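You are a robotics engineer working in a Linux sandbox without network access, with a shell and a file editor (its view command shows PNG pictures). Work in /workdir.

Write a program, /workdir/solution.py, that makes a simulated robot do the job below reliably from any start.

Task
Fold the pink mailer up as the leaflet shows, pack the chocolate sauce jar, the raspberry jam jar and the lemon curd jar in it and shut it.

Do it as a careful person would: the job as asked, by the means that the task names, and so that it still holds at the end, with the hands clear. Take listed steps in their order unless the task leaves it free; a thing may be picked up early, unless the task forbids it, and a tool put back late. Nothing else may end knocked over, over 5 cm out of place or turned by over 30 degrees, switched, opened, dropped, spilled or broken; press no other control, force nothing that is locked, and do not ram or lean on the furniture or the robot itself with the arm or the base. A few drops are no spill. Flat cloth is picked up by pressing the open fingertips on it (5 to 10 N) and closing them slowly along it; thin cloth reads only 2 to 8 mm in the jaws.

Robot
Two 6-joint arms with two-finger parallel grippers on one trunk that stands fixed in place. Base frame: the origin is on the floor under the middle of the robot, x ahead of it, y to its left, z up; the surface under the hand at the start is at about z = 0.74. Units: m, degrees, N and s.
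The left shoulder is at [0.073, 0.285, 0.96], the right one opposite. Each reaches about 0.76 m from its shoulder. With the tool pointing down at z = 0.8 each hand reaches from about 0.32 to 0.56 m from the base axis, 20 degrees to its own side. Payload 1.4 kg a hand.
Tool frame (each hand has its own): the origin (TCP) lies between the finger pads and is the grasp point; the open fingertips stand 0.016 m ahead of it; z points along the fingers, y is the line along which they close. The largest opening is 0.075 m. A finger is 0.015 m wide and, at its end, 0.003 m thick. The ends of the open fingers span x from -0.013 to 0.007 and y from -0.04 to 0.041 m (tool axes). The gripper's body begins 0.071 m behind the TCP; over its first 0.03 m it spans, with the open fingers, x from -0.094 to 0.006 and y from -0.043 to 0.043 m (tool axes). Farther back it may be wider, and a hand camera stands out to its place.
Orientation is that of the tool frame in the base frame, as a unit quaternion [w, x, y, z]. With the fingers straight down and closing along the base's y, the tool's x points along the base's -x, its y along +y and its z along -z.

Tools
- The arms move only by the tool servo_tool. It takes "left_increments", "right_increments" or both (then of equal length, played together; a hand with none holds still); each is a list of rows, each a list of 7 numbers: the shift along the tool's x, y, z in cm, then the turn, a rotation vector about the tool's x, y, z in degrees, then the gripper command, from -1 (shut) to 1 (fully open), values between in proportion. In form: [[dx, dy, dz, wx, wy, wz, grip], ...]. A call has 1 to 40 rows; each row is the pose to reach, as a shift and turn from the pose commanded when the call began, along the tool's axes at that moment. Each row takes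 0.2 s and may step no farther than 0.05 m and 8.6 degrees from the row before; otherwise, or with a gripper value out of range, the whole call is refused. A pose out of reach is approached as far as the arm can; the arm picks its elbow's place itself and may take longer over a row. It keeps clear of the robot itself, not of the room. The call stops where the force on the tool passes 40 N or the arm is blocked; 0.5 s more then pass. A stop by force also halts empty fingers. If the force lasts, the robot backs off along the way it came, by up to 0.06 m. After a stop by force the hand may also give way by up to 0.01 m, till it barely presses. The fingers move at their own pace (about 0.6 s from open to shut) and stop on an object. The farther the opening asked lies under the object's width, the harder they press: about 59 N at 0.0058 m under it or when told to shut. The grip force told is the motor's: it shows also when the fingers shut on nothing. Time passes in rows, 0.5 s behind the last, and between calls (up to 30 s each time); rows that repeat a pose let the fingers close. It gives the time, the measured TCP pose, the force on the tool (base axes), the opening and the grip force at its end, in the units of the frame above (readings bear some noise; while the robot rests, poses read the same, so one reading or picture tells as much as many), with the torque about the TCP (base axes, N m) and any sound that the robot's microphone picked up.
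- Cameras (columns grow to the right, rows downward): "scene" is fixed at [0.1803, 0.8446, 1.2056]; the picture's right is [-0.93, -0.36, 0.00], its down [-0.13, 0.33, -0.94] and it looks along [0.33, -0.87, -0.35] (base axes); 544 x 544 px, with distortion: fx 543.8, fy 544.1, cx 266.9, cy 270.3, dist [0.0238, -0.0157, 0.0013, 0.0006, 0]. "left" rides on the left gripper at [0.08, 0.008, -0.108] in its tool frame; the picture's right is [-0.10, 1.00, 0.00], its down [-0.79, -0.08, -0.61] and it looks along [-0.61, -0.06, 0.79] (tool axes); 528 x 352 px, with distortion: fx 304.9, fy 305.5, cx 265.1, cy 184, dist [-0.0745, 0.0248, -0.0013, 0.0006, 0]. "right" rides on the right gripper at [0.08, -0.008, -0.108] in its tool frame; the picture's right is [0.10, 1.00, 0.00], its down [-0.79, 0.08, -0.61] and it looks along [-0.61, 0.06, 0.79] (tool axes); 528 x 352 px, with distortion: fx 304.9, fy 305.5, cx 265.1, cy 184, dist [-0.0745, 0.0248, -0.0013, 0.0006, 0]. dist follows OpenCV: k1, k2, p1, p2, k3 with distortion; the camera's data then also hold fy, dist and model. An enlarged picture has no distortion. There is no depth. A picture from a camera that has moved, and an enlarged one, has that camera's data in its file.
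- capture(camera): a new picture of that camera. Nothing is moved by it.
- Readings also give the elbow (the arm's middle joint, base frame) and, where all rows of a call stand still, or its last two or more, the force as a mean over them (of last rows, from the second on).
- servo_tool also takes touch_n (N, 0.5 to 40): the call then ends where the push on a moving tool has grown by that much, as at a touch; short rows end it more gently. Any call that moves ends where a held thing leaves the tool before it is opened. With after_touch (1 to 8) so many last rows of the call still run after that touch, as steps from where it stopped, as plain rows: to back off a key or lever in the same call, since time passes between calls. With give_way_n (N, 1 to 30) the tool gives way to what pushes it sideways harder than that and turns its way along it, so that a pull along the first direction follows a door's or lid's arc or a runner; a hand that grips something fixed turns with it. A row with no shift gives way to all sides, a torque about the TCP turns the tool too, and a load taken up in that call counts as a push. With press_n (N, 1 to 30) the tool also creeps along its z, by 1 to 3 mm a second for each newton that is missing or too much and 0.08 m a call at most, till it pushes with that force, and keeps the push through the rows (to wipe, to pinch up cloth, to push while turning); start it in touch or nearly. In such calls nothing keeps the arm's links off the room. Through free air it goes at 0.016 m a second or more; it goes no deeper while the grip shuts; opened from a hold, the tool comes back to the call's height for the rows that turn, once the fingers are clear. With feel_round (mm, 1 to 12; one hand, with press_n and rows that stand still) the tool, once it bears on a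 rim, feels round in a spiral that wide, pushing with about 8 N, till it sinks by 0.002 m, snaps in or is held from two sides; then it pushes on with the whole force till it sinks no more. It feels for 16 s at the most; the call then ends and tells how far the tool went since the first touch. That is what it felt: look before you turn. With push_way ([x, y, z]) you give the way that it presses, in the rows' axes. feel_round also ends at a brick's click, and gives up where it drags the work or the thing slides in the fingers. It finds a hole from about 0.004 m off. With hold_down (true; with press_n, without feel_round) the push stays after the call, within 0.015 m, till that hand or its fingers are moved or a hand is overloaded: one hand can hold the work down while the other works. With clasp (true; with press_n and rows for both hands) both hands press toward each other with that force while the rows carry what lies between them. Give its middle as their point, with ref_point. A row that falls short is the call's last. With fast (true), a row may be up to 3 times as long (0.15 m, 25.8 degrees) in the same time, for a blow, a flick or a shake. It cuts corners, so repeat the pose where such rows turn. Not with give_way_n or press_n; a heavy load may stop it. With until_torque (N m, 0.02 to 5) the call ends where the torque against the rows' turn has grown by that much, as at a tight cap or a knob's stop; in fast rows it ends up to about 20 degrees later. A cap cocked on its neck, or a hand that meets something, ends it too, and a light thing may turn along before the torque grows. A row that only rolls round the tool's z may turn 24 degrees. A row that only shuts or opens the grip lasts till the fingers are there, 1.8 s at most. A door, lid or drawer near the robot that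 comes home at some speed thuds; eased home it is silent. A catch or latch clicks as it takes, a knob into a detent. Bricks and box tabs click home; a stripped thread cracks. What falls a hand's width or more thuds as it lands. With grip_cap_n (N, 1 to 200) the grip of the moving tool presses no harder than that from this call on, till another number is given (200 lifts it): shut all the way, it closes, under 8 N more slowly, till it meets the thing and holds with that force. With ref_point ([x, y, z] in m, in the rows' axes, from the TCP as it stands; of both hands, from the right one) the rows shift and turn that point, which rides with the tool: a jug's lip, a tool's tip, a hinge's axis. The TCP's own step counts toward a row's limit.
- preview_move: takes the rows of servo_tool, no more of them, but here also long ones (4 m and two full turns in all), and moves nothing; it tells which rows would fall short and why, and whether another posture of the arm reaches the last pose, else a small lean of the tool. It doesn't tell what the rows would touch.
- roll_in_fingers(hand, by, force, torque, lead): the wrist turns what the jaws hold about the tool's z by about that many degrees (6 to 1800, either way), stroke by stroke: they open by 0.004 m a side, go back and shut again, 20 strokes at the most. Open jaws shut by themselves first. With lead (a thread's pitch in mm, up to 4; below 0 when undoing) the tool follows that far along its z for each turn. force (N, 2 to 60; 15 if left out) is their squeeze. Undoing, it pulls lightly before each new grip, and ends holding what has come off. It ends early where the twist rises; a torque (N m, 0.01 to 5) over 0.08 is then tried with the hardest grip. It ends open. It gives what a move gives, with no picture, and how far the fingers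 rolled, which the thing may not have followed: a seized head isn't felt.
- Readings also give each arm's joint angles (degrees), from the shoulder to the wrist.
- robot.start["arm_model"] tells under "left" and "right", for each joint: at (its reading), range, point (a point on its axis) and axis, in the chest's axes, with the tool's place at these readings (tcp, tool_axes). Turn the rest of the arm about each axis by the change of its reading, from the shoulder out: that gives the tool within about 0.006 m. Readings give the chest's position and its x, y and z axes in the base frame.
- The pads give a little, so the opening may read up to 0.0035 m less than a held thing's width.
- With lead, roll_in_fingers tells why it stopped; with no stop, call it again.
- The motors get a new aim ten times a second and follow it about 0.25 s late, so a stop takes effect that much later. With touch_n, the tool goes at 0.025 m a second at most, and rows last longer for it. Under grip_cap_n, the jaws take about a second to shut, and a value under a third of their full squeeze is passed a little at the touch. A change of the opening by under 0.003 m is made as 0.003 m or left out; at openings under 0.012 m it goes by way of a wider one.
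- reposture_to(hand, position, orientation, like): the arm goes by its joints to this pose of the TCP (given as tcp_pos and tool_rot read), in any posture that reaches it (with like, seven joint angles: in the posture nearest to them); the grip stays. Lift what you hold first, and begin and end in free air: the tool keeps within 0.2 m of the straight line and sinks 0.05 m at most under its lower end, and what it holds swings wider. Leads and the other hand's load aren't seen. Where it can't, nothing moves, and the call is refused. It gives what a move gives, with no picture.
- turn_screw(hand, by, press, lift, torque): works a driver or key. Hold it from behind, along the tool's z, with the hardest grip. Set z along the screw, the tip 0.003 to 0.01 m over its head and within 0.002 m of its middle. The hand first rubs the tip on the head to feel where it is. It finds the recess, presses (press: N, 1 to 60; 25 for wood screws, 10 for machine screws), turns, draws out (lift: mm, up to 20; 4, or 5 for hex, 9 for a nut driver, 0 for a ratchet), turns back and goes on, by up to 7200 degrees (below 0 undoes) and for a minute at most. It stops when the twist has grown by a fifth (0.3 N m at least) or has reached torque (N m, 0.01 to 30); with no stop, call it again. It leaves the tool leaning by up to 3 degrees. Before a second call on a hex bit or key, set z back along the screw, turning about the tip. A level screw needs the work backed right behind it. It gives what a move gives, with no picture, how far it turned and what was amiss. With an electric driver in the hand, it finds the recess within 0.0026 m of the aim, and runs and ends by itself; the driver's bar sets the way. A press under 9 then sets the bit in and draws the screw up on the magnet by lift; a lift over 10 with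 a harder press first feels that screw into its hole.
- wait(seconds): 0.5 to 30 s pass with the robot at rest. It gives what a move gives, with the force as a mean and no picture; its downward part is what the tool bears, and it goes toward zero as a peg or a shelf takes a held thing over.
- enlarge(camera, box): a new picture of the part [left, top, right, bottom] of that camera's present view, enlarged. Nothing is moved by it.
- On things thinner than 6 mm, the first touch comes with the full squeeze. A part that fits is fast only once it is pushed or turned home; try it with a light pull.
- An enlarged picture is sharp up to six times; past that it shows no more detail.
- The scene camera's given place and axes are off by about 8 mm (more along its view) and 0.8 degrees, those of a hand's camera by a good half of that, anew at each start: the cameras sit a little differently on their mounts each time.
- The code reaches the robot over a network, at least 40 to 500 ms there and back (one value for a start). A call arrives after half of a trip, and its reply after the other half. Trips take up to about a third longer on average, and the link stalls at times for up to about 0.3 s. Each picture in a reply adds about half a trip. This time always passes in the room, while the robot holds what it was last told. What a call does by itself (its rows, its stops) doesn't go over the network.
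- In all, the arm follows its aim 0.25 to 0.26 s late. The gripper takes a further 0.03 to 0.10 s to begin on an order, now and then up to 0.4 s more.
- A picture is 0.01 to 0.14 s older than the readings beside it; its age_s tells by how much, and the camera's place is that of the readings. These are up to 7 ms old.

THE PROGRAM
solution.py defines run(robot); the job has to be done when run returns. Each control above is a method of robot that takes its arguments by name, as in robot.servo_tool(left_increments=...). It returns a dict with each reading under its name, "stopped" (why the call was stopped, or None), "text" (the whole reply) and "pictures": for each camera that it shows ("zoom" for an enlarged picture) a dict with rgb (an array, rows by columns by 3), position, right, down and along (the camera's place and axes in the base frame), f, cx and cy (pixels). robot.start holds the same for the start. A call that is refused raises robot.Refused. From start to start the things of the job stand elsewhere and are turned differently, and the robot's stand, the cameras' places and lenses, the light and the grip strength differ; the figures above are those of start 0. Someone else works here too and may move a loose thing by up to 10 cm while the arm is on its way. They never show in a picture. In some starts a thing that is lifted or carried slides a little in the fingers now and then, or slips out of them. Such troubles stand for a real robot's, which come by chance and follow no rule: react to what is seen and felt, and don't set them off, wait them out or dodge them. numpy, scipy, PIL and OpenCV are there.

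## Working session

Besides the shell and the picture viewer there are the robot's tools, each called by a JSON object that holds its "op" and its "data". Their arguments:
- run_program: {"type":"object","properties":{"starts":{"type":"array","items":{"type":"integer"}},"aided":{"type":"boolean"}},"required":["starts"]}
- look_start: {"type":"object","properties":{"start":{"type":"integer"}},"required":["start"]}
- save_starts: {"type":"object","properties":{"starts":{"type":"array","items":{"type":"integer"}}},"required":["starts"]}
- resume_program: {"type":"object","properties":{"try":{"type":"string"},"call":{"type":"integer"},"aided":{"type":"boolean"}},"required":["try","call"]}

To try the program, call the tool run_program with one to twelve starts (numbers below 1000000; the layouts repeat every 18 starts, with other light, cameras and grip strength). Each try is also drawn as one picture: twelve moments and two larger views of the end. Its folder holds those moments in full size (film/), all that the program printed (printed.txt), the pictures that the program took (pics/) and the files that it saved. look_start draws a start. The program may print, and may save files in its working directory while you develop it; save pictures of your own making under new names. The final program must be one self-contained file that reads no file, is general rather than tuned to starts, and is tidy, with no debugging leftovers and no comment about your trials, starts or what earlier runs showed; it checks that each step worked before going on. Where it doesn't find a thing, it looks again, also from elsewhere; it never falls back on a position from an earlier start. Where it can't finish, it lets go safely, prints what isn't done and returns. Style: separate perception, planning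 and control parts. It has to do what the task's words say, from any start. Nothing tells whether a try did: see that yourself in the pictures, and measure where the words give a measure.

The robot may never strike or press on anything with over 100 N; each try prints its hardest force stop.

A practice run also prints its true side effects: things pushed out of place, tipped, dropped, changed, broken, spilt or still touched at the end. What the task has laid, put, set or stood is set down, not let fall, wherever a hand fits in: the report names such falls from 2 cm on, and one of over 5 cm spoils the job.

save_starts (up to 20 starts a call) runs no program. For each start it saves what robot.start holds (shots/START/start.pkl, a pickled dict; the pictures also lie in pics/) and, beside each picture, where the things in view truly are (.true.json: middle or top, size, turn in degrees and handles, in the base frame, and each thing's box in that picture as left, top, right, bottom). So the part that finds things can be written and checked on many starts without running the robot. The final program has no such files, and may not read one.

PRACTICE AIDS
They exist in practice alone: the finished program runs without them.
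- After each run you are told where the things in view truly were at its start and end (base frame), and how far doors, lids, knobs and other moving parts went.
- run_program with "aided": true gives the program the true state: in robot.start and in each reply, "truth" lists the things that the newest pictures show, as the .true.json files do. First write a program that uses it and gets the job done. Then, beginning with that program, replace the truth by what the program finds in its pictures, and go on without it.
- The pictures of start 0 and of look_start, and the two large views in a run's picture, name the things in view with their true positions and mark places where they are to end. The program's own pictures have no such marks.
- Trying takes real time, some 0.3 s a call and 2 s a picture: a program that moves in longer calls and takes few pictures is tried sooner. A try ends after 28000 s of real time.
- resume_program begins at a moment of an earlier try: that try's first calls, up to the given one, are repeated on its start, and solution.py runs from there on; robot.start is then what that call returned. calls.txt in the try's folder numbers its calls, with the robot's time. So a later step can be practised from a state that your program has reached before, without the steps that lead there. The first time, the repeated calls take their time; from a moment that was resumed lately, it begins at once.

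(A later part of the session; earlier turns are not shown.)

```bash
cd /workdir && cat dev/dry.py && wc -l dev/*.py
```

```text
"""Development only: run the job on an ideal robot, and tell how near each step comes to the limits."""
import sys; sys.path.insert(0,'/workdir/dev')
from harness import *
import coll, json, glob
class Fake:
    class Refused(Exception): pass
    def __init__(s,start):
        s.start=pickle.load(open(f'/workdir/shots/{start}/start.pkl','rb')); s.rows=[]; s.job=None
        s.things={t['name']:t for f in glob.glob(f'/workdir/shots/{start}/pics/*.true.json') for t in json.load(open(f))['things']}
        s.pose={side:Arm(side,s.start).reading for side in BOTH}; s.jaw={side:75 for side in BOTH}
    def reply(s):
        r=dict(stopped=None,text='click, click',time=0)
        for side in BOTH:
            n=part(side).strip(); x,y,z,w=Rotation.from_matrix(s.pose[side][:3,:3]).as_quat()
            jar=any(norm(s.pose[side][:2,3]-p)<12 for p in s.job.jars.values()) and s.pose[side][2,3]<TABLE+35 or s.job.rig.arms[side].laden
            r.update({n+'_tool_rot':[w,x,y,z],n+'_tcp_pos':s.pose[side][:3,3]/1000,n+'_gripper_width':max(s.jaw[side],42 if jar else 2)/1000,n+'_contact_force':[0,0,0],n+'_grasp_force':0})
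        return r
    def servo_tool(s,**k):
        base=dict(s.pose); n=len(k.get('left_increments') or k['right_increments']); assert n<=40
        for i in range(n):
            for side in BOTH:
                rows=k.get(part(side).strip()+'_increments')
                if rows:
                    p=nudge(base[side],np.array(rows[i][:6])*(10,10,10,1,1,1)); d=difference(s.pose[side],p); assert norm(d[:3])<50 and norm(d[3:])<8.6,d
                    s.pose[side]=p; s.jaw[side]=(rows[i][6]+1)*37.5
            s.rows.append((dict(s.pose),dict(s.jaw)))
        s.calls=getattr(s,'calls',0)+1
        return s.reply()
def summary(f,tag):
    rows=f.rows[::2]+f.rows[-1:]; out=[]
    for side in BOTH:
        P=[hand_points(side,p[side],j[side]) for p,j in rows]; cf=min(comfort(side,p[side]) for p,j in rows); A=np.concatenate(P)
        gd=np.maximum(A[:,0]-155,A[:,2]-855).min()
        lf=np.maximum(550+.65*(A[:,2]-740)-A[:,0],45-A[:,1]).min()
        jar=min([np.hypot(np.maximum(norm(A[:,:2]-j)-22,0),np.maximum(A[:,2]-779,0)).min() for j in f.job.jars.values()],default=99)
        out.append('jar%3d cf%3d gd%4d leaf%4d y%5d'%(jar,cf,gd,lf,(A[:,1]*-side).max()*-side))
    g=min(coll.gap(p[LEFT],p[RIGHT])[0] for p,j in rows)
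    print('%-34s'%tag,' | '.join(out),'gap',g,'rows',len(f.rows)); f.rows=[]
def dry(start):
    f=Fake(start); job=f.job=Job(f)
    s4_ctl.Arm.learn=lambda *a:None; Rig.settle=lambda *a,**k:None; Rig.look=lambda *a:None
    m=f.things['pink mailer']; job.mailer=Mailer((m['centre'][0]*1000,m['centre'][1]*1000,m['yaw']))
    job.jars={n:np.array(f.things[n]['centre'][:2])*1000 for n in JARS}
    s5_job.checkpoint=lambda job,tag:summary(f,tag)
    Job.survey=lambda s:s.look_from(lookout(s.mailer),LOOKOUTS)
    Job.find_jars=lambda s:s.look_from(MIDDLE,JAR_LOOKOUTS[0])
    Job.approach=Job.travel; s5_job.jar_stands=lambda *a:True
    def check(s):
        s.look_from(lookout(s.mailer),[INSIDE_VIEW]); s.survey()
        for n,p in list(s.jars.items()):
            q=s.mailer.local(LEFT,(*p,TABLE))[:2]
            if (abs(q)<(82,42)).all(): s.packed[n]=q; del s.jars[n]
    Job.check_packing=check
    return f,job
if __name__=='__main__':
  for st in sys.argv[1:]:
    f,job=dry(int(st)); job.rest(*BOTH); f.rows=[]
    if len(sys.argv)>2: s5_job.checkpoint=lambda *a:None
    before=dict(job.jars)
    job.ensure('making room', lambda: not job.in_the_way(), lambda: job.park_jar(job.in_the_way()[0]), job.find_jars, 6)
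    tag=st+' '+' '.join('%d,%d'%tuple(job.jars[n])+'*'*int(norm(job.jars[n]-before[n])>1) for n in JARS)
    if len(sys.argv)>2:
        job.bring(SLANTED,(9,12,4)); summary(f,tag)
        job.mailer=HOME.but({part(s,n):90 for s in BOTH for n in SIDE_CREASES+('front ear','back ear')}|dict(front=90,back=90,lid=-21)); job.survey(); f.rows=[]; job.pack(); summary(f,'   pack')
    else: print(tag); job.fold_walls(); job.turn_in_ears(); job.fold_sides(); job.pack(); job.close(); print(f.calls)
    16 dev/build.py
    74 dev/coll.py
    17 dev/data.py
    65 dev/dry.py
    16 dev/ev.py
    18 dev/evj.py
     5 dev/full.py
   113 dev/harness.py
    11 dev/mont.py
   389 dev/s1_geom.py
   379 dev/s2_see.py
   286 dev/s3_plan.py
   233 dev/s4_ctl.py
   692 dev/s5_job.py
     2 dev/sub.py
  2316 total
```

```bash
cd /workdir && cat dev/s5_job.py
```

```text
from s4_ctl import *

# ----------------------------------------------------------------------------------------------
# The job
# ----------------------------------------------------------------------------------------------
JARS = ('raspberry jam jar', 'chocolate sauce jar', 'lemon curd jar')
def cheat(*a): pass                                                                     # DEV
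def checkpoint(*a): pass                                                                # DEV


class Unfinished(Exception):
    """A step failed however often it was tried."""


class Job:
    def __init__(self, robot):
        self.rig, self.mailer = Rig(robot), None
        self.jars, self.packed = {}, {}         # name -> place on the table; name -> place in the mailer's frame
        self.carried = None                     # name of the jar in hand, and the pose it was taken at
        self.doubts = set()                     # creases that were worked on since the last survey
        self.heard = {}                         # side -> count of clicks before its inner wall was last turned in
        self.touched = self.startled = False
        self.onlookers = set()

    # ---- Moving about ----

    def things(self, but=None):
        """Points all over what stands on the table."""
        jars = [jar_cloud(place) for name, place in self.jars.items() if name != but]
        return np.concatenate([self.mailer.cloud() if self.mailer else np.zeros((0, 3)), *jars])

    def travel(self, paths, floor=0):
        """Go over everything on the table; a hand that has only been looking gets out of the way."""
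        paths, self.onlookers = {side: MIDDLE.hand(side, *REST) for side in self.onlookers} | paths, set()
        self.rig.travel(paths, Skyline(self.things(), floor))

    def approach(self, paths, floor=0):
        """Travel to just short of the card; before the first touch after a survey, see that it still lies there."""
        self.travel(paths, floor)
        if not self.touched:
            self.touched = True
            self.rig.move({side: self.rig.arms[side].goal for side in paths})
            fit = Fit(self.without_jars([self.rig.look(side) for side in paths]), self.mailer).refined({}, (4, 4, 1.5))
            note('   glance %.2f %.2f %.0f' % (fit.agreement, fit.cover, fit.score), fit.mailer.place - self.mailer.place)
            self.confirm(fit.agreement > .4 and fit.cover > .7 and norm(fit.mailer.place - self.mailer.place) < 8, 'mailer')

    def confirm(self, there, what):
        """Break off if a glance misses the thing, unless a full look has just found it after such a glance."""
        self.startled = not there and not self.startled
        if self.startled:
            raise Trouble(f'the {what} seems to have been moved')

    def rest(self, *sides):
        self.travel({side: MIDDLE.hand(side, *REST) for side in sides}, 150)

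    def look_from(self, stand, spots, sides=BOTH, floor=100):
        views = []
        for spot in spots:
            self.travel({side: Goal(stand.hand(side, *spot), OPENING) for side in sides}, floor)
            self.rig.move({side: self.rig.arms[side].goal for side in sides})
            views += [self.rig.look(side) for side in sides]
        self.onlookers = set(sides)
        return views

    # ---- Looking ----

    def calibrate(self, views):
        """Find the blank, and from views of it the errors of both arms' joints and cameras; tells if they agree."""
        arms = self.rig.arms
        self.mailer = Mailer(search_mailer(views, {}, (380, 0, -90), (190, 260, 63)))
        self.rest(*BOTH)
        stand, shots, mount_fits = Mailer(np.clip(self.mailer.place, (320, -60, -90), (370, 60, -90))), [], {}
        for side, arm in arms.items():
            for spot in CALIBRATION_VIEWS:
                shots.append((side, *self.look_from(stand, [spot], [side], 90), arm.angles - arm.offset))
            mount_fits[side] = fit_mount([view for s, view, _ in shots if s == side], arm.nominal_mount)
            self.rest(side)
        for _ in range(2):
            sightings = [(side, angles, *found) for side, view, angles in shots if (found := locate_camera(view, self.mailer))]
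            if min(sum(s[0] == side for s in sightings) for side in BOTH) < 2:
                return False
            offsets, mounts, self.mailer, errors = solve_calibration(
                sightings, {side: arm.nominal_mount for side, arm in arms.items()}, mount_fits, self.mailer)
            note('calibration', errors, self.mailer.place)
            for side, view, angles in shots:
                view.camera = arm_chain(side, angles + offsets[side])[0] @ mounts[side]
        if len(errors) < 9 or errors.max() > 5:
            return False
        for side, arm in arms.items():
            arm.offset, arm.mount = offsets[side], mounts[side]
        cheat(self, 'frame')                                                            # DEV
        return True

    def find_blank(self):
        views = [self.rig.look(side, self.rig.robot.start) for side in BOTH]
        for spots in (OVERVIEWS[:1], OVERVIEWS[:2], OVERVIEWS):
            if self.calibrate(views + self.look_from(MIDDLE, spots, floor=200)):
                return
            views = []
        raise Unfinished('finding the mailer')

    def without_jars(self, views, but=None):
        places = self.jars | {name: apply(self.mailer.pose, (*spot, 0))[:2] for name, spot in self.packed.items()}
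        return [view.without(jar_cloud(place) for name, place in places.items() if name != but) for view in views]

    def survey(self):
        """Look where the mailer lies and how its creases stand."""
        for last, spots in ((False, LOOKOUTS), (False, OVERVIEWS[:2]), (True, LOOKOUTS)):
            views = self.look_from(lookout(self.mailer), spots)
            fit = recognise(self.without_jars(views), self.mailer, self.doubts)
            note('   survey %.2f %.2f' % (fit.agreement, fit.cover))
            self.mailer = fit.mailer
            if fit.sound and spots is LOOKOUTS or last and fit.agreement > .55 and fit.cover > .7:
                self.doubts, self.touched = set(), False
                cheat(self, 'mailer')                                                   # DEV
                return
        raise Unfinished('finding the mailer')

    def spot(self, place):
        return self.mailer.local(LEFT, (*place, TABLE))[:2]

    def in_box(self, place):
        return self.locked(LEFT) and (np.abs(self.spot(place)) < (82, 42)).all()

    def saw_jar(self, name, place):
        if self.in_box(place):
            self.packed[name] = self.spot(place)
            self.jars.pop(name, None)
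        else:
            self.jars[name] = place
            self.packed.pop(name, None)

    def find_jars(self, felt=None):
        """Look for every jar that is not packed: by its colour or, if glare hides that, as the one jar that is left.

        `felt` has the places in the box at which jars were felt to stand; these count for jars that are seen nowhere else.
        """
        views, missing = [], [name for name in JARS if name not in self.packed]
        for spots, sure in zip(JAR_LOOKOUTS, (.45, .4, .33)):
            views += self.look_from(MIDDLE, spots) if missing else []
            for name in list(missing):
                if (place := find_jar(views, name, sure)) is not None:
                    self.saw_jar(name, place)
                    missing.remove(name)
            if len(missing) == 1:
                bare = [view.without(self.mailer.panels()) for view in self.without_jars(views, missing[0])]
                if (place := find_jar(bare, None, .46)) is not None:
                    self.saw_jar(missing.pop(), place)
        for name in missing:
            if name not in (felt or {}):
                raise Unfinished('finding the ' + name)
            print(f'The {name} was set down in the box, but cannot be seen there.')
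            self.packed[name] = felt[name]

    def check_packing(self):
        """Look into the box for the jars that should be in it, and around it for all that are not seen there."""
        self.survey()
        views, unseen = self.look_from(lookout(self.mailer), [INSIDE_VIEW]), {}
        for name in set(JARS) - set(self.jars):
            place = find_jar(views, name, .38, self.mailer.place[:2], (100, 100), TABLE + CARD)
            if place is not None and self.in_box(place):
                if norm(self.spot(place) - self.packed.get(name, np.inf)) > 12:
                    self.saw_jar(name, place)
            elif name in self.packed:
                unseen[name] = self.packed.pop(name)
        self.find_jars(unseen)

    def expect(self, angles):
        self.mailer = self.mailer.but(angles)
        self.doubts |= set(angles)

    # ---- Taking hold of the card ----

    def hold(self, side, how):
        spot, jaw, force = how
        pose = self.mailer.hand(side, *spot, HEEL)
        self.approach({side: Goal(shifted(pose, 70 * UP), jaw)}, 80)
        self.rig.press({side: pose}, force, jaw)
        rep(side, 'hold')

    def pinch(self, side, pose, jaw, what):
        rig = self.rig
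        self.approach({side: Goal(backed(pose, 60), jaw)}, 80)
        rig.reach({side: pose}, step=20, within=2.5)
        rig.grip(side, 0, 60)
        rep(side, 'pinched ' + what)
        if not 1.2 < rig.arms[side].opening < 5:
            raise Trouble(f'the {what} is not in the fingers')

    def pinch_front(self, side, x=-65, pitch=25):
        angle = self.mailer.angles['front']
        self.pinch(side, front_pinch(side, self.mailer, x, (angle + max(angle, 88)) / 2, pitch=pitch).pose, 40, 'front wall')

    def hold_front(self, side, down=6):
        self.pinch_front(side)
        self.rig.move({side: front_pinch(side, self.mailer, -65, 90, 32, 25, down)}, swing=5, hold=1)
        self.expect({'front': 90})

    def hold_ears(self, side):
        """Hold the front and back walls by their ears, in new strokes until both are seen to stand upright.

        A wall that leans out puts its ear in the way of the side wall's top; a back wall that leans in, the lid's wing.
        """
        rig, aside = self.rig, 0
        self.approach({side: ear_press(side, self.mailer, 0, rise=60)})
        for _ in range(7):
            m = self.mailer
            rig.reach({side: ear_press(side, m, 0, aside, rise=14)}, step=20, within=1.5)
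            self.expect({'front': 89, 'back': 89, 'lid': 0, part(side, 'outer wall'): 31})
            rig.move({side: [ear_press(side, m, 0, aside), ear_press(side, m, 0, aside, 6)]}, step=5, hold=1)
            rig.follow(side, [ear_press(side, m, share, aside, 13) for share in (.33, .67, 1)], .4, step=8, grip_cap_n=15, hold=1)
            views = self.without_jars(self.look_from(lookout(m), LOOKOUTS[1:], [-side]))
            front, back = wall_angles(views, self.mailer)
            rep(side, 'ears %+.1f: f%.1f b%.1f' % (aside, front, back), at=FINGER_SIDE)
            if -2.5 < front - back < 4 and back > 86:
                return rig.grip(side, np.clip(23 + 2.5 * (back - 89.3), 17, 27.5), 15)
            aside += np.clip((front - back - 1) / 3, -3, 1.5)
            rig.lift_off(side, by=25)
        raise Trouble('the walls would not stand upright')

    def hold_tuck(self, side):
        m = self.mailer
        lid = m.angles['lid']
        tuck = max(m.angles['tuck'], 4 - lid)
        offset = m.vector(side, (0, .45 * (tuck - m.angles['tuck']), 0))
        self.pinch(side, shifted(tuck_pinch(side, m, lid, tuck).pose, offset), 60, 'tuck')
        self.expect({'lid': -20, 'tuck': max(tuck, 24)})
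        self.rig.move({side: tuck_pinch(side, m, -20, max(tuck, 24), 0, 5)}, hold=1)

    # ---- Moving the mailer ----

    def bring(self, station, within=(18, 25, 7)):
        self.ensure('moving the mailer', lambda: (np.abs(self.mailer.place - station.place) < within).all(),
                    lambda: self.move_mailer(station.place), tries=7)

    def move_mailer(self, place, x=-55):
        """Drag the flat blank; take the tray by its front wall, unless that is too near the robot."""
        if self.angle('front') < 60:
            return self.drag(place, BOTH, ON_BLANK, 5)
        ends = self.mailer, self.mailer.at(place)
        room, side = max((min(ease(s, front_pinch(s, m, x, 88).pose, 40) for m in ends), s) for s in BOTH)
        if room < 8 and self.mailer.place[0] < place[0] - 40 and not self.packed:
            return self.drag(np.r_[place[:2], self.mailer.place[2]], [side], IN_TRAY, 8)
        self.pinch_front(side, x, 18)
        self.slide(place, side, x)
        self.rig.let_go(side)

    def drag(self, place, sides, spots, force):
        rig, way = self.rig, place - self.mailer.place
        place = self.mailer.place + way / np.ceil((norm(way[:2]) + 3.5 * abs(way[2])) / 200)
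        ways = {side: drag_poses(side, self.mailer, place, spots) for side in sides}
        self.approach({side: Goal(shifted(ways[side][0], 50 * UP), 0) for side in sides}, 80)
        rig.press({side: ways[side][0] for side in sides}, force)
        self.mailer = self.mailer.at(place)
        for k in (1, 2, 3, 4, 5, 5):
            goals = {}
            for side in sides:
                way = (ways[side][k] - rig.arms[side].pose)[:3, 3] * (1, 1, 0)
                rig.arms[side].learn(.5)
                goals[side] = Goal(ways[side][k], force=force * (.4 * way / max(norm(way), 4) - UP))
            rig.move(goals, step=12)
        rig.lift_off(*sides, by=80)

    def slide(self, place, side, x):
        stops = [self.mailer.at(p) for p in np.linspace(self.mailer.place, place, 5)]
        self.mailer = stops[-1]
        self.rig.reach({side: [front_pinch(side, m, x, 88) for m in stops]}, step=12, swing=4, within=2)

    # ---- Front and back walls ----

    def flip_front(self, side=RIGHT):
        """Lift the flat front wall by its edge with one pad while the other fingertip stands in its crease."""
        self.bring(SLANTED, (9, 12, 4))
        rig, arm, m = self.rig, self.rig.arms[side], self.mailer
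        self.expect({'front': sprung(112)})

        def stance(*how, **more):
            return flip_goal(side, m, *how, **more)
        wide, lifted = 74, m.angles['front'] > 20
        self.approach({side: stance(-2.5, wide, wide, rise=90)})
        rig.reach({side: stance(-2.5, wide, wide, rise=8)}, step=20)
        rig.move({side: stance(-2.5, wide, wide, rise=-2)}, step=5)
        for _ in range(6):
            press, jaw = 14 if lifted else 20, 43
            rig.move({side: stance(-2.5, wide, wide, press, 0, .35)}, step=12, swing=5, hold=1)
            rig.move({side: [stance(-2.5, 69, j, press, 4, .7) for j in np.linspace(wide - 4, jaw, 7)]}, grip_cap_n=10, hold=2)
            if lifted:
                rig.grip(side, jaw := 0, 14)
            rep(side, 'closed', at=finger_tip(1, arm.opening))
            grasp = arm.opening + 2
            if grasp > jaw + 10:
                rig.move({side: [stance(roll, grasp, jaw, *lookup({15: (press, 4), 38: (12, -1), 65: (10, -2.5)}, roll))
< truncated lines 293-377 >
... mailer by its front wall, get a finger under the side flap and crease it."""
        self.bring(HOME)
        rig, m = self.rig, self.mailer
        self.pinch_front(-side)
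        held = front_pinch(-side, m, -65, 89, 32, 25)
        above, beside, under = hook_path(side, m, side_goal(side, m, 14), 8)
        self.travel({side: above}, 100)
        rig.reach({-side: [held, shifted(held.pose, 45 * UP)], side: beside}, step=15, within=2.5)
        rig.reach({side: under}, step=15, within=3)
        self.expect({'front': 85, part(side, 'outer wall'): 45})
        rig.move({-side: [held, Goal(held.pose, 0, -5 * UP, held.at)], side: side_goal(side, m, 22)}, step=10, hold=1)
        rig.sweep(side, [side_goal(side, m, a, 1) for a in stations(35, 117, 16)], [side_goal(side, m, a) for a in (100, 84, 66, 50)])
        rig.move({side: shifted(rig.arms[side].goal.pose, m.vector(side, (-25, 0, 50)))})
        rig.let_go(-side)

    def roll_wall(self, side):
        """Fold the side flap up, over the ears and down inside."""
        rig, m = self.rig, self.mailer
        outer, *curl = (m.angle(side, name) for name in SIDE_CREASES)
        stroke, upright, onward = (wall_prop, 94, 215) if sum(curl) > 45 else (side_goal, 117, 130)
        path = hook_path(side, m, stroke(side, m, max(outer - 15, 14)), 8)
        self.travel({side: path[0]})
        rig.reach({side: path[1:]}, within=3)
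        self.expect({part(side, name): 90 for name in SIDE_CREASES})
        rig.sweep(side, [stroke(side, m, a, 1) for a in stations(max(outer, 30), upright, 16)], limit=17)
        for fold in stations(onward, 250, 12):
            rig.follow(side, side_goal(side, m, fold, 2 * (fold < 205)), .5, step=10, grip_cap_n=15)
            rep(side, 'roll %d' % fold, 2, at=finger_tip(-1, rig.arms[side].opening))
        rig.arms[side].trim = np.zeros(6)
        rig.move({side: wall_clamp(side, m, 30, 17, 40)}, step=4, swing=3)

    def seat_wall(self, side, force, squeeze):
        """Lean the palm on the doubled wall till its tabs click; it is first squeezed flat and then held lightly, or only nipped."""
        rig, arm, m = self.rig, self.rig.arms[side], self.mailer
        if self.clicked(side):
            return
        rig.move({side: wall_clamp(side, m, 30, 23)}, step=4, swing=3, hold=1)
        rep(side, 'tilted', at=HEEL)
        rig.nip(side, stations(18, 14, 1.4))
        if arm.opening > 24:
            raise Trouble('the inner wall is jammed')
        if squeeze:
            rig.grip(side, 0)
            if arm.opening < 6:
                raise Trouble('the doubled wall is not in the fingers')
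            rig.slacken(side, 12)
        rep(side, 'narrow', at=HEEL)
        rig.move({side: [wall_clamp(side, m, None, 15, down=down) for down in stations(0, force, 5)]}, step=4, hold=2)
        rep(side, 'palm', at=HEEL)
        for jaw in (12, 10, 9, 8, 7, 6, 4):
            if not self.clicked(side):
                rig.grip(side, jaw)
                rig.grip(side, max(jaw + 4, 13))
                rep(side, 'nipped %d' % jaw, 2, at=HEEL)
        rig.move({side: [wall_clamp(side, m, 13, 14, down=down) for down in (15, 15, 19, 23, 23, 23, 23, 12)]}, step=4, grip_cap_n=200)
        rep(side, 'home', at=HEEL)

    def lock_wall(self, side):
        self.bring(LOCKING, (14, 25, 7))
        rig = self.rig
        self.heard[side] = rig.clicks
        take, leave = (self.hold_front, rig.let_go) if self.locked(-side) else (self.hold_ears, rig.lift_off)
        take(-side)
        if self.turned_in(side):
            self.expect({part(side, name): 90 for name in SIDE_CREASES})
            self.travel({side: wall_clamp(side, self.mailer, 44, 85)})
            rig.reach({side: wall_clamp(side, self.mailer, 44, 30)}, step=12, within=2.5)
        else:
            self.roll_wall(side)
        self.seat_wall(side, 18, squeeze=True)
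        self.seat_wall(side, 8, squeeze=False)
        leave(-side)
        self.seat_wall(side, 18, squeeze=True)
        self.seat_wall(side, 6, squeeze=False)
        if not self.clicked(side):
            raise Trouble('the tabs did not click')
        rig.grip(side, OPENING)
        rig.lift_off(side, by=75)

    def clicked(self, side):
        return self.rig.clicks >= self.heard.get(side, np.inf) + 2

    def turned_in(self, side):
        return sum(self.angle(name, side) for name in SIDE_CREASES) > 255

    def locked(self, side):
        return self.clicked(side) and self.turned_in(side)

    # ---- Jars ----

    def take_jar(self, name, pitches):
        rig, place = self.rig, self.jars[name]
        side = jar_side(place)
        pose, _ = jar_grasp(side, place, self.things(name), pitches)
        self.travel({side: Goal(shifted(pose, 70 * UP), OPENING)}, 60)
        rig.move({side: rig.arms[side].goal})
        self.confirm(jar_stands(rig.look(side), place), name)
        rig.reach({side: pose}, step=15, within=2.5)
        rig.grip(side, 0, 30)
        rep(side, 'took ' + name, at=(0, 0, 0))
        if not 37 < rig.arms[side].opening < 47:
            raise Trouble(f'the {name} is not in the fingers')
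        rig.arms[side].laden, self.carried = True, (name, pose)
        del self.jars[name]
        rig.move({side: shifted(pose, 15 * UP)}, step=10)
        return side, pose

    def set_jar(self, side, pose, jaw=OPENING):
        """Lower the jar in hand until it stands, and let go of it."""
        rig, arm = self.rig, self.rig.arms[side]
        rig.move({side: shifted(pose, 18 * UP)}, step=15, hold=1)
        if arm.miss()[2] < -15:
            raise Trouble('there is something under the jar')
        rig.settle([side], 1.5)
        hanging = arm.load[2]
        for rise in (10, 4, -3):
            rig.move({side: shifted(pose, rise * UP)}, step=4, hold=1)
            rep(side, 'lowered', at=(0, 0, 0))
            if arm.load[2] > hanging + 7:
                break
        arm.laden = False
        if arm.opening > 37:
            self.saw_jar(self.carried[0], pose[:2, 3])
        rig.grip(side, jaw)
        rig.move({side: shifted(pose, 75 * UP)}, step=12)

    def parking(self, name):
        return parking_spot(self.jars[name], [place for key, place in self.jars.items() if key != name], needed_room(self.mailer))

    def in_the_way(self):
        room = needed_room(self.mailer)
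        return [name for name, place in self.jars.items() if room.query(place)[0] < JAR_RADIUS + 22 and norm(self.parking(name) - place) > 15]

    def park_jar(self, name):
        spot = self.parking(name)
        side, pose = self.take_jar(name, ASLANT)
        pose, _ = jar_grasp(side, spot, self.things(), [pitch_of(pose)])
        self.travel({side: shifted(pose, 18 * UP)}, 10)
        self.set_jar(side, pose)

    def pack_jar(self, name, slot):
        if not handy(self.jars[name]):
            return self.park_jar(name)
        self.bring(HOME)
        rig, m = self.rig, self.mailer
        side, pose = self.take_jar(name, UPRIGHT)
        slot = free_slot(slot, self.packed.values())
        pose = m.hand(side, (-side * slot[0], slot[1], GRIP_HEIGHT + CARD), 0, pitch_of(pose), at=(0, 0, 0))
        self.travel({side: shifted(pose, m.vector(side, (-165 + side * slot[0], -10, 15)))}, 10)
        rig.move({side: [shifted(pose, m.vector(side, (-160 + side * slot[0], -5, OVER_WALL))), shifted(pose, OVER_WALL * UP)]}, step=25)
        rig.settle([side], 2)
        self.set_jar(side, pose, 52)

    # ---- Lid ----

    def lean_lid(self, side=LEFT):
        self.bring(HOME)
        self.hold_front(-side, 8)
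        self.bend(side, 'lid', -52, 12)
        self.rig.let_go(-side)

    def fold_wing(self, side):
        self.bring(HOME)
        self.hold_tuck(-side)
        self.bend(side, 'wing', 174, 18)
        self.rig.let_go(-side)

    def fold_tuck(self, side=LEFT, top=100):
        self.bring(HOME)
        rig, m = self.rig, self.mailer
        self.hold_tuck(side)
        self.expect({'tuck': sprung(top)})
        for tuck in stations(45, top, 20):
            rig.follow(side, tuck_pinch(side, m, -24, tuck, 0, 3), .5, swing=6)
        rep(side, 'tuck')
        rig.arms[side].trim = np.zeros(6)
        rig.move({side: [tuck_pinch(side, m, -20, tuck) for tuck in stations(top - 10, sprung(top), 15)]}, swing=6)
        rig.let_go(side)

    def shut(self, side=LEFT, top=122, low=46):
        """Lower the lid, curl the tuck in behind the front wall and press the lid down."""
        self.bring(HOME, (14, 25, 6))
        rig, arm, m = self.rig, self.rig.arms[side], self.mailer
        lid, tuck = m.angles['lid'], m.angles['tuck']
        first = straddle(side, m, lid - 2, tuck - 5, wide=OPENING).pose
        self.approach({side: Goal(shifted(first, 30 * UP), OPENING)})
        rig.reach({side: first}, step=15, within=2.5)
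        self.expect({'lid': low, 'tuck': 70})
        for angle in stations(min(lid + 8, low), low, 12):
            rig.follow(side, straddle(side, m, angle, np.interp(angle, (lid, lid + 30), (tuck, 70)), 0, 2.5, OPENING), .5, step=10)
        rep(side, 'lowered', at=finger_tip(-1, arm.opening))
        self.travel({-side: Goal(backstop(-side, m, 72, 70), OPENING)})
        rig.reach({-side: [backstop(-side, m, 72, 10), backstop(-side, m, 58, 8)]}, step=15, within=2)
        rig.press({-side: backstop(-side, m, 58, 0)}, 14, OPENING)
        arm.trim = np.zeros(6)
        for angle in stations(80, top, 11):
            rig.follow(side, straddle(side, m, low + 2, angle, np.interp(angle, (70, 105), (1, 4)), 3), .6, step=10, grip_cap_n=25, hold=1)
            rep(side, 'tuck %d' % angle, 2, at=finger_tip(-1, arm.opening))
        for angle in (56, 62, 68):
            rig.follow(side, straddle(side, m, angle, top - 4, 3, 4), .5, step=10, hold=1)
            rep(side, 'lid %d' % angle, at=finger_tip(-1, arm.opening))
        self.expect({'lid': 90, 'tuck': 90})
        for step in ((71, 30, 42, 4), (73, 16, 42, 4), (75, 4, 48, 4), (82, -4, 58, 5), (90, -6, 62, 7), (92, -6, 62, 12)):
            rig.follow(side, lid_press(side, m, *step), .3, step=8, hold=1)
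            rep(side, 'press %d' % step[0], 2, at=finger_tip(1, arm.opening))
            if arm.miss(finger_tip(-side, arm.opening))[2] < -15:
                raise Trouble('the lid is blocked')
        rig.withdraw(side)
        rig.withdraw(-side, 90)

    # ---- Sequence ----

    def put_back(self, side):
        """Set the jar in hand down where it was taken or, failing that, where the hand is."""
        pose = self.carried[1]
        try:
            self.travel({side: shifted(pose, 18 * UP)}, 10)
        except Trouble:
            pose = self.rig.arms[side].pose
            pose = shifted(pose, UP * (TABLE + GRIP_HEIGHT - pose[2, 3]))
        if self.rig.arms[side].laden:
            self.set_jar(side, pose)

    def release(self):
        """Let go of everything gently and draw both hands back."""
        rig = self.rig
        for side, arm in rig.arms.items():
            try:
                arm.trim = np.zeros(6)
                if arm.laden:
                    self.put_back(side)
                rig.move({side: Goal(arm.pose, min(arm.opening + 22, OPENING))}, step=8, hold=2)
                if self.mailer and Skyline(self.mailer.cloud(), 60).lack(side, arm.pose, arm.opening) > 0:
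                    rig.withdraw(side)
            except Trouble as trouble:
                note('release', trouble)
                print(f'letting go: {trouble}')

    def attempt(self, what, act):
        try:
            act()
            return True
        except Trouble as trouble:
            print(f'{what}: {trouble}')
            note('TROUBLE', trouble)
            self.release()
            return False

    def look(self, how):
        if not any(self.attempt('looking', how) for _ in range(3)):
            raise Unfinished('looking at the work')

    def ensure(self, what, done, act, look=None, tries=4):
        """Act, and look at the outcome, until it is done."""
        while not done():
            if not tries:
                raise Unfinished(what)
            tries -= 1
            note('--', what, tries)
            self.attempt(what, act)
            self.look(look or self.survey)
            checkpoint(self, what)

    def angle(self, name, side=LEFT):
        return self.mailer.angle(side, name)

    def prepare(self):
        self.look(self.find_blank)
        self.look(self.find_jars)
        checkpoint(self, 'calibrated')
        self.ensure('making room', lambda: not self.in_the_way(), lambda: self.park_jar(self.in_the_way()[0]), self.find_jars, 7)
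        self.look(self.survey)

    def fold_walls(self):
        self.ensure('lifting the front wall', lambda: self.angle('front') > 45, self.flip_front)
        self.ensure('folding the front wall', lambda: self.angle('front') > 76, self.fold_front)
        self.ensure('folding the back wall', lambda: self.angle('back') > 66, self.fold_back)

    def turn_in_ears(self):
        for side in (RIGHT, LEFT):
            self.ensure('folding the ' + part(side, 'ears'), lambda: min(self.angle(n, side) for n in ('front ear', 'back ear')) > 82,
                        lambda: self.fold_ears(side))

    def fold_sides(self):
        for side in (LEFT, RIGHT):
            self.ensure('raising the ' + part(side, 'outer wall'), lambda: self.angle('outer wall', side) > 28, lambda: self.raise_flap(side))
        for side in (RIGHT, LEFT):
            self.ensure('locking the ' + part(side, 'inner wall'), lambda: self.locked(side), lambda: self.lock_wall(side))

    def pack(self):
        self.ensure('opening the lid', lambda: self.angle('lid') < -12, self.lean_lid)
        self.look(self.find_jars)
        slots = list(zip(sorted(self.jars, key=lambda name: -self.jars[name][1]), SLOTS))
        self.ensure('packing the jars', lambda: len(self.packed) == len(JARS),
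                    lambda: self.pack_jar(*next(slot for slot in slots if slot[0] not in self.packed)), self.check_packing, 14)

    def close(self):
        for side in BOTH:
            self.ensure('folding the ' + part(side, 'wing'), lambda: self.angle('wing', side) > 84, lambda: self.fold_wing(side))
        self.ensure('folding the tuck', lambda: self.angle('tuck') > 42, self.fold_tuck)
        self.ensure('shutting the lid', lambda: self.angle('lid') > 85, self.shut)


def run(robot):
    job = Job(robot)
    stages = {'finding the things': job.prepare, 'the front and back walls': job.fold_walls, 'the ears': job.turn_in_ears,
              'the side walls': job.fold_sides, 'packing the jars': job.pack, 'shutting the lid': job.close}
    try:
        for name in list(stages):
            stages[name]()
            del stages[name]
    except Unfinished as step:
        print(f'Gave up on {step}. Not done: {", ".join(stages)}.')
    else:
        print('The mailer is folded, packed and shut.')
    job.attempt('drawing the hands back', lambda: job.rest(*BOTH))
```

```bash
cd /workdir && cat dev/harness.py && cat dev/full.py && cat dev/build.py && ls shots
```

```text
"""Development only: counts calls, logs the truth, saves checkpoints."""
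import pickle, os, re, time, traceback, sys
from s5_job import *
import s2_see, s4_ctl, s5_job
np.set_printoptions(precision=1, suppress=True, linewidth=170, legacy='1.25')
_log=None
CUR=[None]
def log(*a):
    global _log
    if _log is None: _log=open('log.txt','w',buffering=1)
    print(*a,file=_log)
def canon_name(n):
    n=n.replace('pink mailer ','').replace('lid wing','wing')
    return {'front wall':'front','back wall':'back','tuck flap':'tuck'}.get(n,n)
def abbr(n): return ''.join(w[:1] if w!='wing' else 'W' for w in n.split()) if ' ' in n else n
def short(ang):
    tray=ang.get('left wall top',0)>70 and ang.get('right wall top',0)>70
    ears=min(ang.get('left outer wall',0),ang.get('right outer wall',0))>20
    return ' '.join('%s:%.0f'%(abbr(k),v) for k,v in ang.items() if abs(v)>1.5 and not (abs(v-90)<4.5 and (tray and k.split()[-1] in('wall','top','front','back') or ears and k.endswith('ear'))))
class Spy:
    def __init__(s,robot,n=0):
        s.r=robot; s.start=robot.start; s.Refused=robot.Refused; s.n=n; s.truth={}; s.ang={}; s.job=None; s.shots=[]; s.last=robot.start; s.see(robot.start)
        s.frame=np.eye(4); s.count=0; s.tag=''; s.scene={k:v for k,v in robot.start.get('pictures',{}).get('scene',{}).items() if k!='rgb'}
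    def see(s,r):
        for t in r.get('truth',[]):
            s.truth[t['name']]=t
            if 'now' in t and t['name'].startswith('pink'): s.ang[canon_name(t['name'])]=t['now']
    def __getattr__(s,name):
        if name.startswith('__'): raise AttributeError(name)
        f=getattr(s.r,name)
        def call(**k):
            r=f(**k); s.n+=1; s.see(r)
            if 'time' in r: s.last=r
            if r.get('stopped'): log(f'#{s.n} STOP',r['stopped'][:200])
            for l in r['text'].split('\n'):
                if not any(l.startswith(x) for x in('time','left_','right_','chest','left joints','right joints','stops so','stopped','new picture','picture')) and name!='capture' and name!='enlarge': log(f'#{s.n}  >',l.replace('out of reach, approached as far as the arm can','OOR')[:170])
            return r
        return call
    def true_mailer(s):
        m=s.truth['pink mailer']; P=s.frame@on_table(m['centre'][0]*1000,m['centre'][1]*1000,m['yaw'])
        a={k:v for k,v in s.ang.items() if k in NAMES}; t=m.get('tilt',0)
        if t>2 and a.get('back',0)<32: a['base']=t; P=P@frame(position=(0,-56.5*(1-np.cos(np.radians(t))),0))
        else: a['base']=0
        return Mailer((P[0,3],P[1,3],turn_of(P[:3,:3])[2]),a)
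    def true_jars(s):
        return {n:apply(s.frame,np.array(s.truth[n]['centre'])*1000)[:2] for n in JARS if n in s.truth}
    def state(s):
        if 'pink mailer' not in s.truth: return ''
        t=s.truth['pink mailer'].get('tilt',0)
        return '(%.0f %.0f %.0f%s) '%(*s.true_mailer().place,' tilt%.0f'%t if t>1.5 else '')+short(s.ang)
def rep(side,tag='',every=1,at=TIP):
    job=CUR[0]; a=job.rig.arms[side]; s=job.rig.robot; m=job.mailer; at=np.multiply(at,(1,-side,1))
    s.count+=1
    if s.count%every: return
    f=m.pose[:3,:3].T@a.load*(-side,1,1)
    log(f'#{s.n}',tag,a.name[0],np.round(m.local(side,apply(a.pose,at))).astype(int),'miss',np.round(m.pose[:3,:3].T@a.miss(at)*(-side,1,1)).astype(int),'w%.1f/%.0f'%(a.opening,s.last[a.name+'_grasp_force']),'F',np.round(f).astype(int),s.state())
def errs(m,t):
    d={k:m.angles[k]-t.angles[k] for k in NAMES}
    for s in BOTH: d[part(s,'inner wall')]+=d.pop(part(s,'wall top'))
    return np.round(m.place-t.place,1),' '.join('%s%+.0f'%(abbr(k),v) for k,v in d.items() if abs(v)>3.5)
def checkpoint(job,tag=''):
    s=job.rig.robot; job.rig.robot=None
    pickle.dump((job,s.truth,s.ang,s.frame,s.scene),open(f'ck_{s.n}.pkl','wb')); job.rig.robot=s
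    for shot in s.shots: shot.setdefault('tag',tag); shot.setdefault('ck',s.n)
    if s.shots: pickle.dump(s.shots,open(f'shots_{s.n}.pkl','wb')); s.shots=[]
    m=job.mailer
    log(f'== CK {s.n} {tag} t={s.last.get("time")}',s.state())
    if m is not None and 'pink mailer' in s.truth: log('   error',*errs(m,s.true_mailer()))
    elif m is not None: log('   believed',m.place,short(m.angles))
    if any(w in tag for w in('room','calib','packing')): log('   jars',*(f'{n[:4]} {p}' for n,p in job.jars.items()),*(f'{n[:4]} in {p}' for n,p in job.packed.items()),'| true',*(f'{n[:4]} {p} t{s.truth[n].get("tilt",0)}' for n,p in s.true_jars().items()))
def cheat(job,what):
    s=job.rig.robot
    if 'pink mailer' not in s.truth: return
    if what=='frame':
        s.frame=np.eye(4); t=s.true_mailer(); s.frame=job.mailer.pose@inverse(t.pose); log('frame offset',job.mailer.place-t.place)
    if not s.cheating: return
    if what=='mailer':
        t=s.true_mailer(); job.mailer=Mailer(t.place,{**job.mailer.angles,**t.angles})
    if what=='jars': job.jars.update(s.true_jars())
def begin(robot,run=None,call=0,cheating=False):
    spy=Spy(robot,call); spy.cheating=cheating
    if run is None: job=Job(spy)
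    else:
        job,truth,ang,spy.frame,spy.scene=pickle.load(open(f'/workdir/runs/{run}/ck_{call}.pkl','rb')); job.rig.robot=spy
        spy.truth={**truth,**spy.truth}; spy.ang={**ang,**spy.ang}
    CUR[0]=job; job.__dict__.setdefault('packed',{}); job.__dict__.setdefault('heard',{s:-2 for s in BOTH if job.mailer and job.turned_in(s)}); job.__dict__.setdefault('startled',False); job.__dict__.setdefault('touched',False); job.__dict__.setdefault('onlookers',set(BOTH))
    for a in job.rig.arms.values(): a.__dict__.setdefault('adrift',False)
    look=Rig.look
    def spied(rig,side,reply=None):
        v=look(rig,side,reply); a=rig.arms[side]
        spy.shots.append(dict(n=spy.n,side=side,pic={k:getattr(v,k) for k in('rgb','focal','centre','distortion')},camera=v.camera,mount=a.mount,opening=a.opening,joints=a.angles-a.offset,
            other=rig.arms[-side].pose,believed=None if job.mailer is None else (job.mailer.place,dict(job.mailer.angles)),doubts=set(job.doubts),truth=dict(spy.truth),ang=dict(spy.ang),frame=spy.frame))
        return v
    Rig.look=spied
    for mod in (s2_see,s4_ctl,s5_job): mod.note=log; mod.rep=rep
    s5_job.checkpoint=checkpoint; s5_job.cheat=cheat
    return job
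def zoom(job,centre=(0,0,50),half=190):
    """enlarged scene picture around a point of the mailer"""
    s=job.rig.robot; p=s.scene; d=apply(job.mailer.pose,centre)/1000-np.array(p['position']); z=d@p['along']
    u,v,h=p['cx']+p['f']*(d@p['right'])/z,p['cy']+p['f']*(d@p['down'])/z,p['f']*half/1000/z
    s.enlarge(camera='scene',box=[int(max(0,u-h)),int(max(0,v-h)),int(min(543,u+h)),int(min(543,v+h))])
def load_view(s):
    p=s['pic']; return View(dict(rgb=p['rgb'],f=p['focal'][0],fy=p['focal'][1],cx=p['centre'][0],cy=p['centre'][1],dist=p['distortion']),s['camera'],s['mount'],s['opening'])
def guarded(f):
    def run(robot):
        try: f(robot)
        except Exception as e: log('FAILED',repr(e) if isinstance(e,Unfinished) else traceback.format_exc()[-700:])
    return run
STAGES=['prepare','fold_walls','turn_in_ears','fold_sides','pack','close']
def go(job,first='prepare',last='close'):
    for name in STAGES[STAGES.index(first):STAGES.index(last)+1]: getattr(job,name)()
    if last=='close': job.rest(*BOTH); checkpoint(job,'end')
import sys; sys.path.insert(0,'/workdir/dev')
from harness import *
@guarded
def run(robot):
    go(begin(robot))
"""Development only: join the parts into one file without the hooks."""
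import ast, re, sys
text=''
for name in ('s1_geom','s2_see','s3_plan','s4_ctl','s5_job'):
    s=open(f'/workdir/dev/{name}.py').read()
    s=re.sub(r'^from s\d_\w+ import \*\n+','',s)
    lines=s.split('\n'); drop=set()
    for n in ast.walk(ast.parse(s)):
        if isinstance(n,ast.Expr) and isinstance(n.value,ast.Call) and getattr(n.value.func,'id','') in('note','rep','checkpoint','cheat'):
            drop|=set(range(n.lineno-1,n.end_lineno))
    text+='\n'.join(l for k,l in enumerate(lines) if k not in drop and not l.endswith('# DEV')).rstrip()+'\n\n\n'
text=re.sub(r'\n{4,}','\n\n\n',text).rstrip()+'\n'
text=re.sub(r'([^\n])\n\n(class |def )',r'\1\n\n\n\2',text)
compile(text,'solution.py','exec')
out=sys.argv[1] if len(sys.argv)>1 else '/workdir/solution.py'
open(out,'w').write(text); print(out,text.count('\n'),'lines; longest',max(map(len,text.split('\n'))))
0
1
10
100
101
102
103
104
105
106
107
108
109
11
110
111
112
113
114
115
116
117
118
119
12
13
14
15
16
17
2
3
4
5
6
7
8
9
```

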